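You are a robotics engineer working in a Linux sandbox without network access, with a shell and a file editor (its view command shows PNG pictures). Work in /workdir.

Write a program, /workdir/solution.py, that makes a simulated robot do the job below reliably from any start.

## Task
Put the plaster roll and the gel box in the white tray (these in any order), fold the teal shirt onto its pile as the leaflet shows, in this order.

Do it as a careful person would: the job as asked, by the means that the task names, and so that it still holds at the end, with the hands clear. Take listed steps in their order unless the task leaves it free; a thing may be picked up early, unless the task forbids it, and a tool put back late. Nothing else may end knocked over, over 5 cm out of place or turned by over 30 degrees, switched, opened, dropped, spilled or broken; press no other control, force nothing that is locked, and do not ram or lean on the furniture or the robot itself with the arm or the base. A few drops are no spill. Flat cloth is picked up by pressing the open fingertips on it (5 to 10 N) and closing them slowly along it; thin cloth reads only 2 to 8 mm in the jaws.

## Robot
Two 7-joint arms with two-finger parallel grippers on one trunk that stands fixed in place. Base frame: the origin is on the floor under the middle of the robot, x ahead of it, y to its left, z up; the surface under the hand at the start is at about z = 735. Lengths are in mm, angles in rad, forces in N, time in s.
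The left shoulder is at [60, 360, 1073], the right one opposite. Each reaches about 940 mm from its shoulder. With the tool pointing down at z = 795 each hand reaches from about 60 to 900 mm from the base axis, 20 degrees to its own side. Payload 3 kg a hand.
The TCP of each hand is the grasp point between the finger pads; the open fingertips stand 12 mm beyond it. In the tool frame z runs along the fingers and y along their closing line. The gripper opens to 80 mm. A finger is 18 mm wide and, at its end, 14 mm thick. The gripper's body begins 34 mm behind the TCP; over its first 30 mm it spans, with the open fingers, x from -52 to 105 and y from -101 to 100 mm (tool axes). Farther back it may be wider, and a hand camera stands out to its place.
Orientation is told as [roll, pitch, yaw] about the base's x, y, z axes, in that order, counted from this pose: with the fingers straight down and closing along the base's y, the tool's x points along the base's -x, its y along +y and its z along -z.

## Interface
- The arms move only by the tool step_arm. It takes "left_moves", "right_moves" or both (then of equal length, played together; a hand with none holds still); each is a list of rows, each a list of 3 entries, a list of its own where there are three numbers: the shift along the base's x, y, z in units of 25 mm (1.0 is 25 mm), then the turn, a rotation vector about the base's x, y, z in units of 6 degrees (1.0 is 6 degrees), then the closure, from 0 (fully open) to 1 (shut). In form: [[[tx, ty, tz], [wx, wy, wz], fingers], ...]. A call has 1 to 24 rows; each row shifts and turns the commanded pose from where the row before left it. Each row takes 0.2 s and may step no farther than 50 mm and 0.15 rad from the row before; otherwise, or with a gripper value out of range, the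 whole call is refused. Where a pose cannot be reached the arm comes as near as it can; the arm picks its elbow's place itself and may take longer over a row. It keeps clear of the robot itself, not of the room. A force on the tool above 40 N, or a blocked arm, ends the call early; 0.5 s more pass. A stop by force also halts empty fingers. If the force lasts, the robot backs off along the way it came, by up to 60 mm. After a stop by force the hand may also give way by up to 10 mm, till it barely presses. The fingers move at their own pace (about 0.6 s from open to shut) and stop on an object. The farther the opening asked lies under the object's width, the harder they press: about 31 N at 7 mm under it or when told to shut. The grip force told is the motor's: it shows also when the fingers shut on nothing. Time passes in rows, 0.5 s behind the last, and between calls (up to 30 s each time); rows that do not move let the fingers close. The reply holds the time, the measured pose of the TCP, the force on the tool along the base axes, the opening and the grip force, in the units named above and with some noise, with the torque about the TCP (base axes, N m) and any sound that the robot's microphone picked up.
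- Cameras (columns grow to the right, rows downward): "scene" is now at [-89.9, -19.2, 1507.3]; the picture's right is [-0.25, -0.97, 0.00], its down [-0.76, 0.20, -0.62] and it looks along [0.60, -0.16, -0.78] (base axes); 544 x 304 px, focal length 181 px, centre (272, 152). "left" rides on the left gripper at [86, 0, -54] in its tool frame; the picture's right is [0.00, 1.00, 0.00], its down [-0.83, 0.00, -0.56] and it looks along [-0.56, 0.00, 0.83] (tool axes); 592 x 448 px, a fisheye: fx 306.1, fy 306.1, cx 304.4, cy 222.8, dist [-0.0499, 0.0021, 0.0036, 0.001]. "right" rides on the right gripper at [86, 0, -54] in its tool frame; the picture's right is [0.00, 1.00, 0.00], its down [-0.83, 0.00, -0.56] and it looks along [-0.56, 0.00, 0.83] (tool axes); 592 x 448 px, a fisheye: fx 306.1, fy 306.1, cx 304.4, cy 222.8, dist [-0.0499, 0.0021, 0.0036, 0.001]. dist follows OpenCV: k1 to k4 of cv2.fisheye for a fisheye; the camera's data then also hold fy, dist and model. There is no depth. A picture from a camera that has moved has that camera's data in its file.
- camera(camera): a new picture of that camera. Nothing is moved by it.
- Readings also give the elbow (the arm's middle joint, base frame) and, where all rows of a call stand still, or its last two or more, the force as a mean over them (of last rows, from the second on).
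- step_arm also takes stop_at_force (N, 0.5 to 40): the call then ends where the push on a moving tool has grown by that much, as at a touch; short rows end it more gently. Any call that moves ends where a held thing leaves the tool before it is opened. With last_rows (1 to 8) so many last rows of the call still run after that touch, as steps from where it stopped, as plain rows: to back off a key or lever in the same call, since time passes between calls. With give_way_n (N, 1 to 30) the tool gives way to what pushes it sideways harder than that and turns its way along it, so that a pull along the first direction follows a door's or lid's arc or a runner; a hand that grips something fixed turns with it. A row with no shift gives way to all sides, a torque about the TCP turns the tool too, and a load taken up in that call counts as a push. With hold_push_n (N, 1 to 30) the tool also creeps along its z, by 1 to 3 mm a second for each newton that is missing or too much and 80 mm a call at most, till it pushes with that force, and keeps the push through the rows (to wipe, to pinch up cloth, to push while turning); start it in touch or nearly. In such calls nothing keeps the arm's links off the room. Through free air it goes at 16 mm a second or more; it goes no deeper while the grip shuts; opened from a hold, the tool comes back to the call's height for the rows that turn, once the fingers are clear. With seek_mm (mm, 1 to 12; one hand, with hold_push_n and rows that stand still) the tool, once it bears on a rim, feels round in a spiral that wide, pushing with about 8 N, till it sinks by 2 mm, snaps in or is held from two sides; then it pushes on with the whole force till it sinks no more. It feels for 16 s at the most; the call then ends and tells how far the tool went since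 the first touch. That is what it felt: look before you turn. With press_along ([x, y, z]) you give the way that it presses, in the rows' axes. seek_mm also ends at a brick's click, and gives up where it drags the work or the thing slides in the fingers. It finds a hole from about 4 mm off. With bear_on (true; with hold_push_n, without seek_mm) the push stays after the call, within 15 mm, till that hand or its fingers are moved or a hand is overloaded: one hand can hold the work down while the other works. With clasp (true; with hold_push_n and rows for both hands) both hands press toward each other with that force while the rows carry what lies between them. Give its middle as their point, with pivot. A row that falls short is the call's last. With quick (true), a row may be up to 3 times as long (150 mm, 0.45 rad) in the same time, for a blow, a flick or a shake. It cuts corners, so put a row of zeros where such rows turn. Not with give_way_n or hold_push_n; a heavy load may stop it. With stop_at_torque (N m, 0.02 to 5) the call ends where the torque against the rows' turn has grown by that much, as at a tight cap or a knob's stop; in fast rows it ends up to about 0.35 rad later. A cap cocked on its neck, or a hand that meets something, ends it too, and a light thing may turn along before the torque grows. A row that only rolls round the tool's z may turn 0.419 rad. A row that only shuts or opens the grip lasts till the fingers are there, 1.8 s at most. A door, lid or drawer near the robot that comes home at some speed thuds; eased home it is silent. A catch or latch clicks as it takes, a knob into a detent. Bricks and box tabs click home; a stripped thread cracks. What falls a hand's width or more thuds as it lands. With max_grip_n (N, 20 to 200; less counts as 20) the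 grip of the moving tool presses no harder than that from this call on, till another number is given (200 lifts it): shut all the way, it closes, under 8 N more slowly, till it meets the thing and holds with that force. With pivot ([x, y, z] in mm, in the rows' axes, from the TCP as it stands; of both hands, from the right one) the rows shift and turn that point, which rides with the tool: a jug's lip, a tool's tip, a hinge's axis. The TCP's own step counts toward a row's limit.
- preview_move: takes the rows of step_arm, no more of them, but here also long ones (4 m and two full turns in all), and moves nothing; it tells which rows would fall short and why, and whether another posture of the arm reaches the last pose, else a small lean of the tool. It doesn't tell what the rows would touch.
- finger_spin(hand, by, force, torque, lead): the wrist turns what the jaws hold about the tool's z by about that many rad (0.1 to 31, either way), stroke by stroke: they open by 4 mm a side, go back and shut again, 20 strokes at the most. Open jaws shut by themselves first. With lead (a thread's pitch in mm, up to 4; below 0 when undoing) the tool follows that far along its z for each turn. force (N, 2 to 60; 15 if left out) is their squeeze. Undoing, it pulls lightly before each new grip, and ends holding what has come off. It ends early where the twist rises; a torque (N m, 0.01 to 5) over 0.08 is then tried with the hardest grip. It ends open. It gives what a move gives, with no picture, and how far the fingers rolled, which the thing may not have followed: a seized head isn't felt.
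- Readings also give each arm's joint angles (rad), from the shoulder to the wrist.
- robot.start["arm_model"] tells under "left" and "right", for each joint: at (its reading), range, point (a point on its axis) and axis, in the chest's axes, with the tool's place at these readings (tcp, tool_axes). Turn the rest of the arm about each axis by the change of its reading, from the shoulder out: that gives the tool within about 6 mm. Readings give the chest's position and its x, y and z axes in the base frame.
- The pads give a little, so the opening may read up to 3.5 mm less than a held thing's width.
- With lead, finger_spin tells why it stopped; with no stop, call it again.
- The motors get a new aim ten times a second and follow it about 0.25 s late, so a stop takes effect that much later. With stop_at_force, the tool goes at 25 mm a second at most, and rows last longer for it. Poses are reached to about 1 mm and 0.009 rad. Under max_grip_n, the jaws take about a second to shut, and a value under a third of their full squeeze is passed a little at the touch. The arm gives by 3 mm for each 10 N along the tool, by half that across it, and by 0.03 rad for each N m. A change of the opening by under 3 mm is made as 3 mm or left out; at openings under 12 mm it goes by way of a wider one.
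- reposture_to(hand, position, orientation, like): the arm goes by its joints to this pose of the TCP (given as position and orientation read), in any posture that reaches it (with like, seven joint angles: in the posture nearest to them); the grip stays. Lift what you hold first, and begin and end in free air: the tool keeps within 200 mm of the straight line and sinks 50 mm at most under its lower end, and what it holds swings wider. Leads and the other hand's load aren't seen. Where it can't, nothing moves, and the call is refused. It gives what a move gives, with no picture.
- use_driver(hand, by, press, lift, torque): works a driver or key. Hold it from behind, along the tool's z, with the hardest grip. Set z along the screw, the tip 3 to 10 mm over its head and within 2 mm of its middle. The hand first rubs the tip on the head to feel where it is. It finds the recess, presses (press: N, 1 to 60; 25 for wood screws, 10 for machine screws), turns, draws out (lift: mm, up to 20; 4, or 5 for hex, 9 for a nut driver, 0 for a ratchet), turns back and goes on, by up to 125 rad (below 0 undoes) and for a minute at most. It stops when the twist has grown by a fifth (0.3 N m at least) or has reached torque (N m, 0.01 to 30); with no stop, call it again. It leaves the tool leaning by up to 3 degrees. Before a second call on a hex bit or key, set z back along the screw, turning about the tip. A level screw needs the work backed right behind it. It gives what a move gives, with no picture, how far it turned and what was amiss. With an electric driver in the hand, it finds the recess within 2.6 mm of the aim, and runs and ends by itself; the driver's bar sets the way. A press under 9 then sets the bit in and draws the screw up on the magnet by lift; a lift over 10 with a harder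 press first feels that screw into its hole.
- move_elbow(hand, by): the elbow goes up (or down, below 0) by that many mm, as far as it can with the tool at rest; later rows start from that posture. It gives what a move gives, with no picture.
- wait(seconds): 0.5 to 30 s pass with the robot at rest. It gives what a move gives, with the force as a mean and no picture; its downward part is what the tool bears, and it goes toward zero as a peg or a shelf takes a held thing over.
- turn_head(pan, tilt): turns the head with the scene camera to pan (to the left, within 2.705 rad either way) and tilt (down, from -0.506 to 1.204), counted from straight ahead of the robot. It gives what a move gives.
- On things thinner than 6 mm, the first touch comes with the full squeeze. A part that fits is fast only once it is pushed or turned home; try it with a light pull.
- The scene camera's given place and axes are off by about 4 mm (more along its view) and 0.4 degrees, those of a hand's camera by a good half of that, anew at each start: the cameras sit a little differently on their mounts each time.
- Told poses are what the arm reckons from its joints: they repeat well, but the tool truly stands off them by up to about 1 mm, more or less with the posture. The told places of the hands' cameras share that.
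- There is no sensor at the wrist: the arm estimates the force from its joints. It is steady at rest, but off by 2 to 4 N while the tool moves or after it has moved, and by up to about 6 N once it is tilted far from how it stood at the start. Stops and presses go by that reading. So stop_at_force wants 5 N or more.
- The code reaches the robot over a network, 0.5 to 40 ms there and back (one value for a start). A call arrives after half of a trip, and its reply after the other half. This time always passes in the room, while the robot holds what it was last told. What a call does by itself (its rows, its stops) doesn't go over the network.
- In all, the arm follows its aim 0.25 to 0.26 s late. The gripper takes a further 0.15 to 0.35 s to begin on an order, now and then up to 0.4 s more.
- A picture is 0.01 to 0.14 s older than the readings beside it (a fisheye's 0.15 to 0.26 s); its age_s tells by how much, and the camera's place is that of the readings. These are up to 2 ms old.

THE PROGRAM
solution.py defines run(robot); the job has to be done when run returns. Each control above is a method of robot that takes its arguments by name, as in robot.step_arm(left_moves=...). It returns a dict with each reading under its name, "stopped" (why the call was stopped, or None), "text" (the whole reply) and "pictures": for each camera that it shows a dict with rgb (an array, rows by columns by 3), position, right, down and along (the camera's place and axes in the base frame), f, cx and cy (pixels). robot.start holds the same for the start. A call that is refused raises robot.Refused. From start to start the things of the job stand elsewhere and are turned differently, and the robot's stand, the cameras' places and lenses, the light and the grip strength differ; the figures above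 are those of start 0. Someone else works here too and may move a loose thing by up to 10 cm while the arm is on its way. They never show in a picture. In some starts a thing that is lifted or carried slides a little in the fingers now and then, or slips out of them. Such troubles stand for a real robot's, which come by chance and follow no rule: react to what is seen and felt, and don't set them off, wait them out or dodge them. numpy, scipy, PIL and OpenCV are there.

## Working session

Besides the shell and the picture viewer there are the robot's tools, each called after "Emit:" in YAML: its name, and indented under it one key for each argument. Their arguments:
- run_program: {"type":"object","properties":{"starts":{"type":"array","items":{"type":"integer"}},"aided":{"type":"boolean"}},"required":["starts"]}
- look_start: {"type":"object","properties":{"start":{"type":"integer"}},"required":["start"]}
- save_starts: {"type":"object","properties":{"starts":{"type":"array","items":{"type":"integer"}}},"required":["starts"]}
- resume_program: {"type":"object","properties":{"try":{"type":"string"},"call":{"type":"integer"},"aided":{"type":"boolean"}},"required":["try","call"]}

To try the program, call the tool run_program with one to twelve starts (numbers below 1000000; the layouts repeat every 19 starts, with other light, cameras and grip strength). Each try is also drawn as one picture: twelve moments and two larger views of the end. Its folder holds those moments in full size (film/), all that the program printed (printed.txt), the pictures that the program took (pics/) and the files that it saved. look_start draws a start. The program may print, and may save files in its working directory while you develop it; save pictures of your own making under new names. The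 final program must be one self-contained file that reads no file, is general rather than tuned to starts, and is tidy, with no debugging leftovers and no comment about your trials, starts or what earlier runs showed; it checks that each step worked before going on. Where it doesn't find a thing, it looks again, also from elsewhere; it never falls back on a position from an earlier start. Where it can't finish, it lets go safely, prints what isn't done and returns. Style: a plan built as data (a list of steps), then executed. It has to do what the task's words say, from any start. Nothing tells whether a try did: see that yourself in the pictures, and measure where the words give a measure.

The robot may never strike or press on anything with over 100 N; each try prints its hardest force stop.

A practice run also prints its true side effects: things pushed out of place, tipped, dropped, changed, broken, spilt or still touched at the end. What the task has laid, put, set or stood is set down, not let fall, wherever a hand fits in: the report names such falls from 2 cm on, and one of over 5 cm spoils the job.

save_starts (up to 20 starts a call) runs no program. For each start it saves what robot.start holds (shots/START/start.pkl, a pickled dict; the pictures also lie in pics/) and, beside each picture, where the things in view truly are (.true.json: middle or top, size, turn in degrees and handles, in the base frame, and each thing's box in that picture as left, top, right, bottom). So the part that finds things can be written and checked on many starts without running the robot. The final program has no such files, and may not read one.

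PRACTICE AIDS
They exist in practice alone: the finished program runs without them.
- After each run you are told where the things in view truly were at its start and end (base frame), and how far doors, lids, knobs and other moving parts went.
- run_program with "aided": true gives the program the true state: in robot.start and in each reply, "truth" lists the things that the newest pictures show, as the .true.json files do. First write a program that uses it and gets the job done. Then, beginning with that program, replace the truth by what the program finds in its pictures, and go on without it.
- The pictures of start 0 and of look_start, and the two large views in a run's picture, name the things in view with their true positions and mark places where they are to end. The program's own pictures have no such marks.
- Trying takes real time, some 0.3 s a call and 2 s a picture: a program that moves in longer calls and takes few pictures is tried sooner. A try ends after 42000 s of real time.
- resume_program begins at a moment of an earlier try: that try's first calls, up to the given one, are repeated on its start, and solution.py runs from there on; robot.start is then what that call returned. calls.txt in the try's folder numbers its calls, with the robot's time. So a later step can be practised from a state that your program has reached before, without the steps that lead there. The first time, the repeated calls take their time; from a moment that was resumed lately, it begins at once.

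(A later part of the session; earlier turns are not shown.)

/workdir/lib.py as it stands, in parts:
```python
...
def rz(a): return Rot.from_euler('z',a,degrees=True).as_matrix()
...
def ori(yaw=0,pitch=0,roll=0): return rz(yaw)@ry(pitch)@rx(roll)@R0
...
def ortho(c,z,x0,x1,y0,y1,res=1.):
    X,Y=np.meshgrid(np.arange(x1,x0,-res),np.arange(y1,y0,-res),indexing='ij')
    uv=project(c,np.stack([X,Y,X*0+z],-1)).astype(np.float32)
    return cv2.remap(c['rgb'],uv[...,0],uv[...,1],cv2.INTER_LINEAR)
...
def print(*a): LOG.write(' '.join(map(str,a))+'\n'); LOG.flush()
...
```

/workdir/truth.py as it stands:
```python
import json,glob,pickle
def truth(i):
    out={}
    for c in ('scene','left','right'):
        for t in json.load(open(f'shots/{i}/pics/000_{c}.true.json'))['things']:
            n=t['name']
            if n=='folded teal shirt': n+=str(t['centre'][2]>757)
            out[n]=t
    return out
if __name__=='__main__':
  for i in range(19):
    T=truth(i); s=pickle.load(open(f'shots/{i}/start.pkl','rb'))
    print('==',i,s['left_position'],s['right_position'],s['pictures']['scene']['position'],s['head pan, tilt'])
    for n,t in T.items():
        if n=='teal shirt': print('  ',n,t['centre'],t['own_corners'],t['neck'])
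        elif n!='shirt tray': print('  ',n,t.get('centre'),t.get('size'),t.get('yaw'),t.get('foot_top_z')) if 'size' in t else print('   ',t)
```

View /workdir/v/a.png

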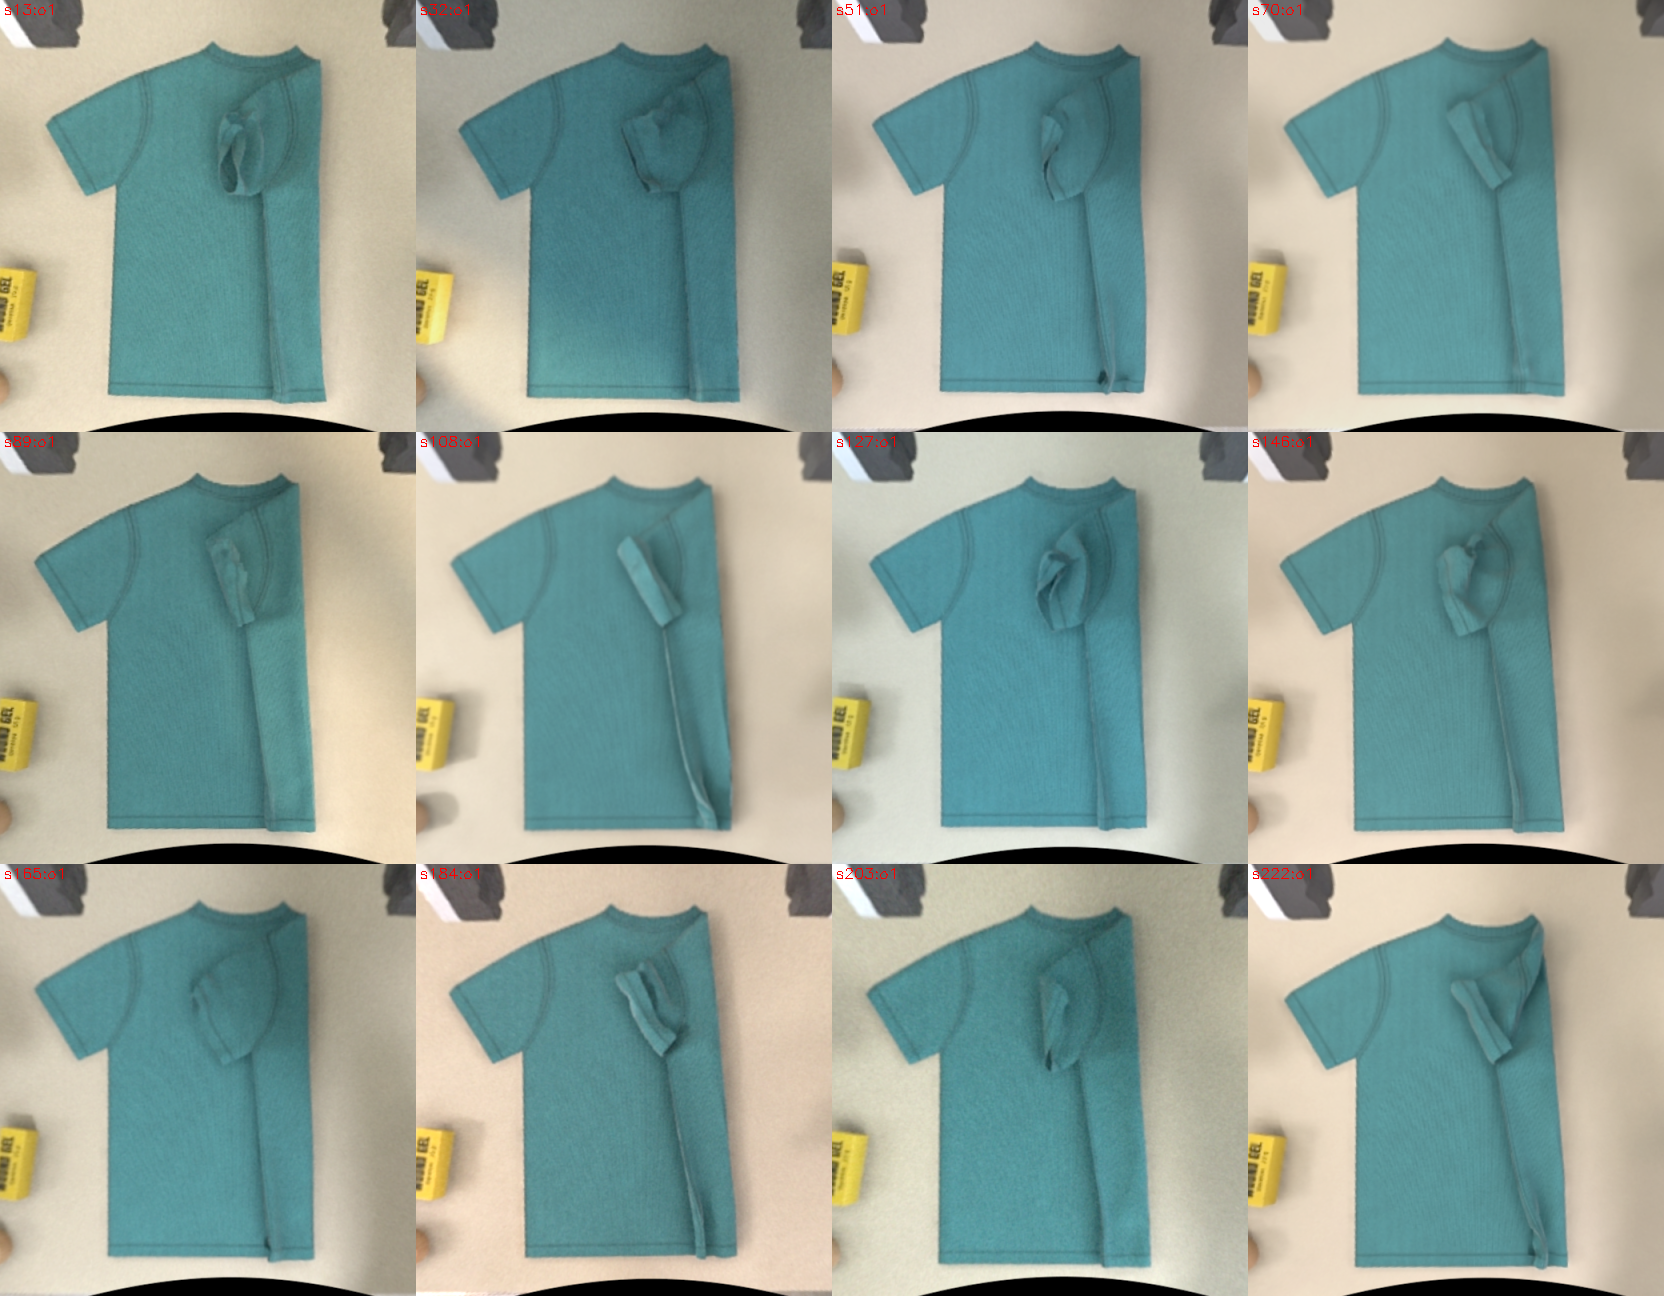

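```bash
cd /workdir && cat > chk.py <<'E'
import numpy as np
from truth import truth
from lib import ori,rz
import builtins; print=builtins.print
def wd(h,tip,R):
    S=np.array([60,360*h,1073.]); z=R[:,2]; w=tip-12*z-207*z; d=S-w; d-=z*(d@z); return np.linalg.norm(w+88*d/np.linalg.norm(d)-S)
for i in range(19):
    T=truth(i); s=T['teal shirt']; hem=round(s['own_corners'][0][0],-1); yc=s['centre'][1]
    t=T.get('white tray'); p=T.get('folded teal shirtTrue')
    c=np.array([rz(t['yaw'])@[a*65,b*80,0]+t['centre'] for a in(-1,1) for b in(-1,1)])
    k=np.argsort(c[:,1])[:2]
    need=[]
    for tilt in(15,20):
        need.append(next(dy for dy in range(0,300,5) if wd(1,np.array([hem-30+306,yc+dy-28,746]),ori(-31,-tilt))<712))
    need.append(next(dy for dy in range(0,300,5) if wd(1,np.array([hem-30+22,yc+dy-153,737]),ori(0))<712))
    print(i,hem,yc,'tray corners u,v',[(int(c[j,0]-hem),int(c[j,1]-yc)) for j in k],'need',need,'pinch %.0f'%wd(1,np.array([hem+298,yc+220,737]),ori(31)),'pile',p and (p['centre'][0]-hem,p['centre'][1]-yc,p['yaw']))
E
python3 chk.py; ls runs/00[3-5]*/pics | head -60; python3 - <<'E'
import json
print(json.load(open('/workdir/shots/0/pics/000_scene.true.json')))
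E
```

```text
0 430.0 -200.0 tray corners u,v [(73, 335), (232, 355)] need [55, 35, 15] pinch 672 pile (166.0, -360.0, -97.0)
1 430.0 -300.0 tray corners u,v [(78, 341), (238, 346)] need [155, 135, 115] pinch 721 pile None
2 380.0 -150.0 tray corners u,v [(32, 339), (192, 350)] need [0, 0, 0] pinch 606 pile None
3 480.0 -200.0 tray corners u,v [(151, 303), (-8, 312)] need [120, 95, 40] pinch 716 pile (164.0, -360.0, -89.0)
4 430.0 -200.0 tray corners u,v [(198, 305), (58, 382)] need [55, 35, 15] pinch 672 pile None
5 480.0 -200.0 tray corners u,v [(-9, 309), (150, 320)] need [120, 95, 40] pinch 716 pile None
6 480.0 -200.0 tray corners u,v [(-15, 308), (145, 308)] need [120, 95, 40] pinch 716 pile (101.0, -352.0, -86.0)
7 380.0 -150.0 tray corners u,v [(80, 298), (231, 350)] need [0, 0, 0] pinch 606 pile (148.0, -359.0, -93.0)
8 380.0 -250.0 tray corners u,v [(25, 299), (180, 340)] need [50, 35, 40] pinch 653 pile (120.0, -332.0, -95.0)
9 430.0 -300.0 tray corners u,v [(166, 359), (6, 370)] need [155, 135, 115] pinch 721 pile (120.0, -380.0, -81.0)
10 430.0 -200.0 tray corners u,v [(133, 294), (275, 369)] need [55, 35, 15] pinch 672 pile None
11 380.0 -250.0 tray corners u,v [(200, 322), (43, 353)] need [50, 35, 40] pinch 653 pile (122.0, -350.0, -95.0)
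12 380.0 -250.0 tray corners u,v [(131, 296), (-27, 318)] need [50, 35, 40] pinch 653 pile None
13 380.0 -100.0 tray corners u,v [(140, 349), (-19, 360)] need [0, 0, 0] pinch 587 pile None
14 380.0 -150.0 tray corners u,v [(156, 307), (305, 364)] need [0, 0, 0] pinch 606 pile None
15 430.0 -150.0 tray corners u,v [(63, 314), (223, 328)] need [5, 0, 0] pinch 651 pile (133.0, -361.0, -98.0)
16 380.0 -300.0 tray corners u,v [(223, 308), (67, 342)] need [100, 85, 90] pinch 681 pile (133.0, -370.0, -104.0)
17 380.0 -300.0 tray corners u,v [(227, 313), (68, 333)] need [100, 85, 90] pinch 681 pile None
18 480.0 -200.0 tray corners u,v [(72, 293), (214, 366)] need [120, 95, 40] pinch 716 pile (140.0, -398.0, -98.0)
runs/003_start0/pics:
000_left.json
000_left.png
000_right.json
000_right.png
000_scene.json
000_scene.png
002_right.json
002_right.png
004_right.json
004_right.png
007_right.json
007_right.png
009_right.json
009_right.png
011_right.json
011_right.png

runs/004_start0/pics:
000_left.json
000_left.png
000_right.json
000_right.png
000_scene.json
000_scene.png
009_left.json
009_left.png
010_right.json
010_right.png
012_left.json
012_left.png
013_right.json
013_right.png
015_left.json
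015_left.png
016_right.json
016_right.png
019_left.json
019_left.png
020_right.json
020_right.png
023_left.json
023_left.png
024_right.json
024_right.png
027_left.json
027_left.png
028_right.json
028_right.png

runs/005_start0/pics:
000_left.json
000_left.png
000_right.json
000_right.png
000_scene.json
000_scene.png
005_right.json
005_right.png
007_right.json
{'time_s': 0.0, 'things': [{'name': 'plaster roll', 'centre': [738.0, 117.0, 747.0], 'size': [44.0, 44.0, 25.0], 'yaw': 5.0, 'tilt': 0, 'foot_top_z': [735.0, 760.0], 'box': [212, 127, 221, 135]}, {'name': 'shirt tray', 'top': [575.0, 210.0, 739.0], 'size': [124.0, 154.0], 'yaw': -83.0}, {'name': 'gel box', 'centre': [467.0, 51.0, 748.0], 'size': [85.0, 32.0, 26.0], 'yaw': -35.0, 'tilt': 0, 'foot_top_z': [735.0, 761.0], 'box': [225, 157, 239, 174]}, {'name': 'teal shirt', 'centre': [661.0, -200.0, 737.0], 'corners': [[776.0, -453.0, 738.0], [776.0, 52.0, 738.0], [430.0, -34.0, 737.0], [429.0, -367.0, 737.0]], 'top_z': 743.0, 'own_corners': [[429.0, -367.0, 737.0], [430.0, -34.0, 737.0], [776.0, 52.0, 738.0], [776.0, -453.0, 738.0]], 'lies_open': 1.0, 'neck': [864.0, -200.0, 737.0], 'box': [226, 108, 312, 169]}, {'name': 'white tray', 'centre': [575.0, 210.0, 750.0], 'size': [130.0, 160.0, 30.0], 'yaw': -83.0, 'tilt': 0, 'foot_top_z': [735.0, 765.0], 'box': [185, 140, 215, 171]}, {'name': 'red tape gun', 'centre': [589.0, 404.0, 764.0], 'size': [307.0, 125.0, 58.0], 'yaw': 10.0, 'tilt': 0, 'foot_top_z': [735.0, 793.0], 'handles': [[500.0, 371.0, 764.0]], 'box': [144, 132, 172, 183]}, {'name': 'folded teal shirt', 'centre': [596.0, -560.0, 766.0], 'size': [189.0, 229.0, 21.0], 'yaw': -97.0, 'tilt': 0, 'foot_top_z': [756.0, 777.0], 'box': [315, 113, 354, 140]}, {'name': 'folded teal shirt', 'centre': [593.0, -574.0, 745.0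], 'size': [189.0, 229.0, 21.0], 'yaw': -99.0, 'tilt': 0, 'foot_top_z': [733.0, 757.0], 'box': [315, 119, 353, 143]}]}
```

```bash
cd /workdir && cat > pv.py <<'E'
import json,cv2,numpy as np,glob
from lib import ortho
import builtins; print=builtins.print
def load(f):
    c=json.load(open(f[:-4]+'.json')); c['rgb']=cv2.imread(f)[...,::-1].copy(); return c
if __name__=='__main__':
  ims=[]
  for f in sorted(glob.glob('runs/003_start0/pics/0*_right.png'))[1:]:
    c=load(f); print(f,c['position'],c['along']); ims.append(ortho(c,777,430,830,-760,-360,1.)[...,::-1])
  ims.append(cv2.resize(cv2.imread('runs/003_start0/pics/002_right.png')[::-1,::-1],(400,400)))
  cv2.imwrite('v/a.png',np.vstack([np.hstack(ims[:3]),np.hstack(ims[3:6])])); print({k:v for k,v in c.items() if k!='rgb'})
E
python3 pv.py
```

```text
runs/003_start0/pics/002_right.png [582.9, -560.0, 1027.5] [0.7804, 0.0057, -0.6253]
runs/003_start0/pics/004_right.png [659.5, -599.1, 935.5] [0.8899, -0.0005, -0.4562]
runs/003_start0/pics/007_right.png [575.2, -559.6, 978.2] [0.2961, -0.0015, -0.9551]
runs/003_start0/pics/009_right.png [575.5, -299.1, 977.4] [0.2972, -0.003, -0.9549]
runs/003_start0/pics/011_right.png [681.9, -207.1, 1080.4] [0.1117, 0.0003, -0.9937]
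{'position': [681.9, -207.1, 1080.4], 'right': [-0.0048, 1.0, -0.0002], 'down': [0.9937, 0.0047, 0.1117], 'along': [0.1117, 0.0003, -0.9937], 'f': 306.1, 'cx': 304.4, 'cy': 222.8, 'fy': 306.1, 'dist': [-0.0499, 0.0021, 0.0036, 0.001], 'model': 'fisheye', 'age_s': 0.217}
```

View /workdir/v/a.png

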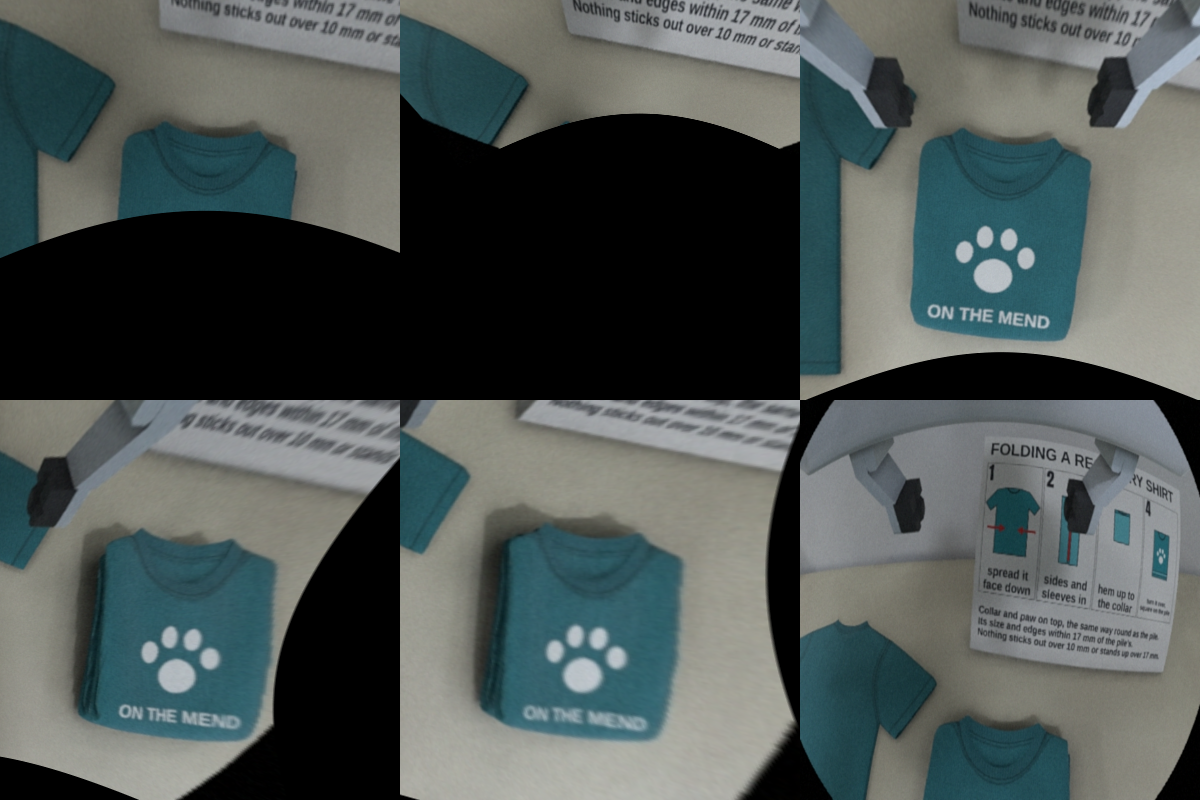

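```bash
cd /workdir && python3 - <<'E'
import cv2,glob,numpy as np
out=[]
for h in('left','right'):
    A=np.stack([cv2.imread(f).astype(np.float32) for f in glob.glob(f'shots/*/pics/000_{h}.png')]); A/=np.median(A,axis=(1,2,3),keepdims=True)
    m=np.clip(A.mean(0)*150,0,255).astype(np.uint8)
    cv2.circle(m,(304,223),300,(0,0,255),1)
    for x in range(0,592,50): cv2.line(m,(x,440),(x,448),(0,255,0),1)
    for y in range(0,448,50): cv2.line(m,(0,y),(8,y),(0,255,0),1)
    P=np.array([(0,380),(80,380),(135,288),(215,288),(215,345),(170,405),(440,405),(398,345),(398,288),(478,288),(535,380),(592,380),(592,448),(0,448)])
    cv2.polylines(m,[P],True,(0,0,255),1); out.append(m)
cv2.imwrite('v/a.png',np.hstack(out))
E
python3 - <<'E'
import pickle
for i in range(0,19,3):
    s=pickle.load(open(f'/workdir/shots/{i}/start.pkl','rb')); print([(s['pictures'][h]['cx'],s['pictures'][h]['cy'],s['pictures'][h]['f']) for h in('left','right')])
print(s.keys())
E
```

```text
[(304.4, 222.8, 306.1), (304.4, 222.8, 306.1)]
[(304.4, 222.8, 306.1), (304.4, 222.8, 306.1)]
[(304.4, 222.8, 306.1), (304.4, 222.8, 306.1)]
[(304.4, 222.8, 306.1), (304.4, 222.8, 306.1)]
[(304.4, 222.8, 306.1), (304.4, 222.8, 306.1)]
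[(304.4, 222.8, 306.1), (304.4, 222.8, 306.1)]
[(304.4, 222.8, 306.1), (304.4, 222.8, 306.1)]
dict_keys(['stopped', 'text', 'clock', 'left_position', 'left_orientation', 'left_force', 'left_wrist_torque', 'left_width', 'left_finger_force', 'left_joint angles', 'left_elbow', 'right_position', 'right_orientation', 'right_force', 'right_wrist_torque', 'right_width', 'right_finger_force', 'right_joint angles', 'right_elbow', 'chest position', 'chest axes', 'head pan, tilt', 'pictures', 'arm_model'])
```

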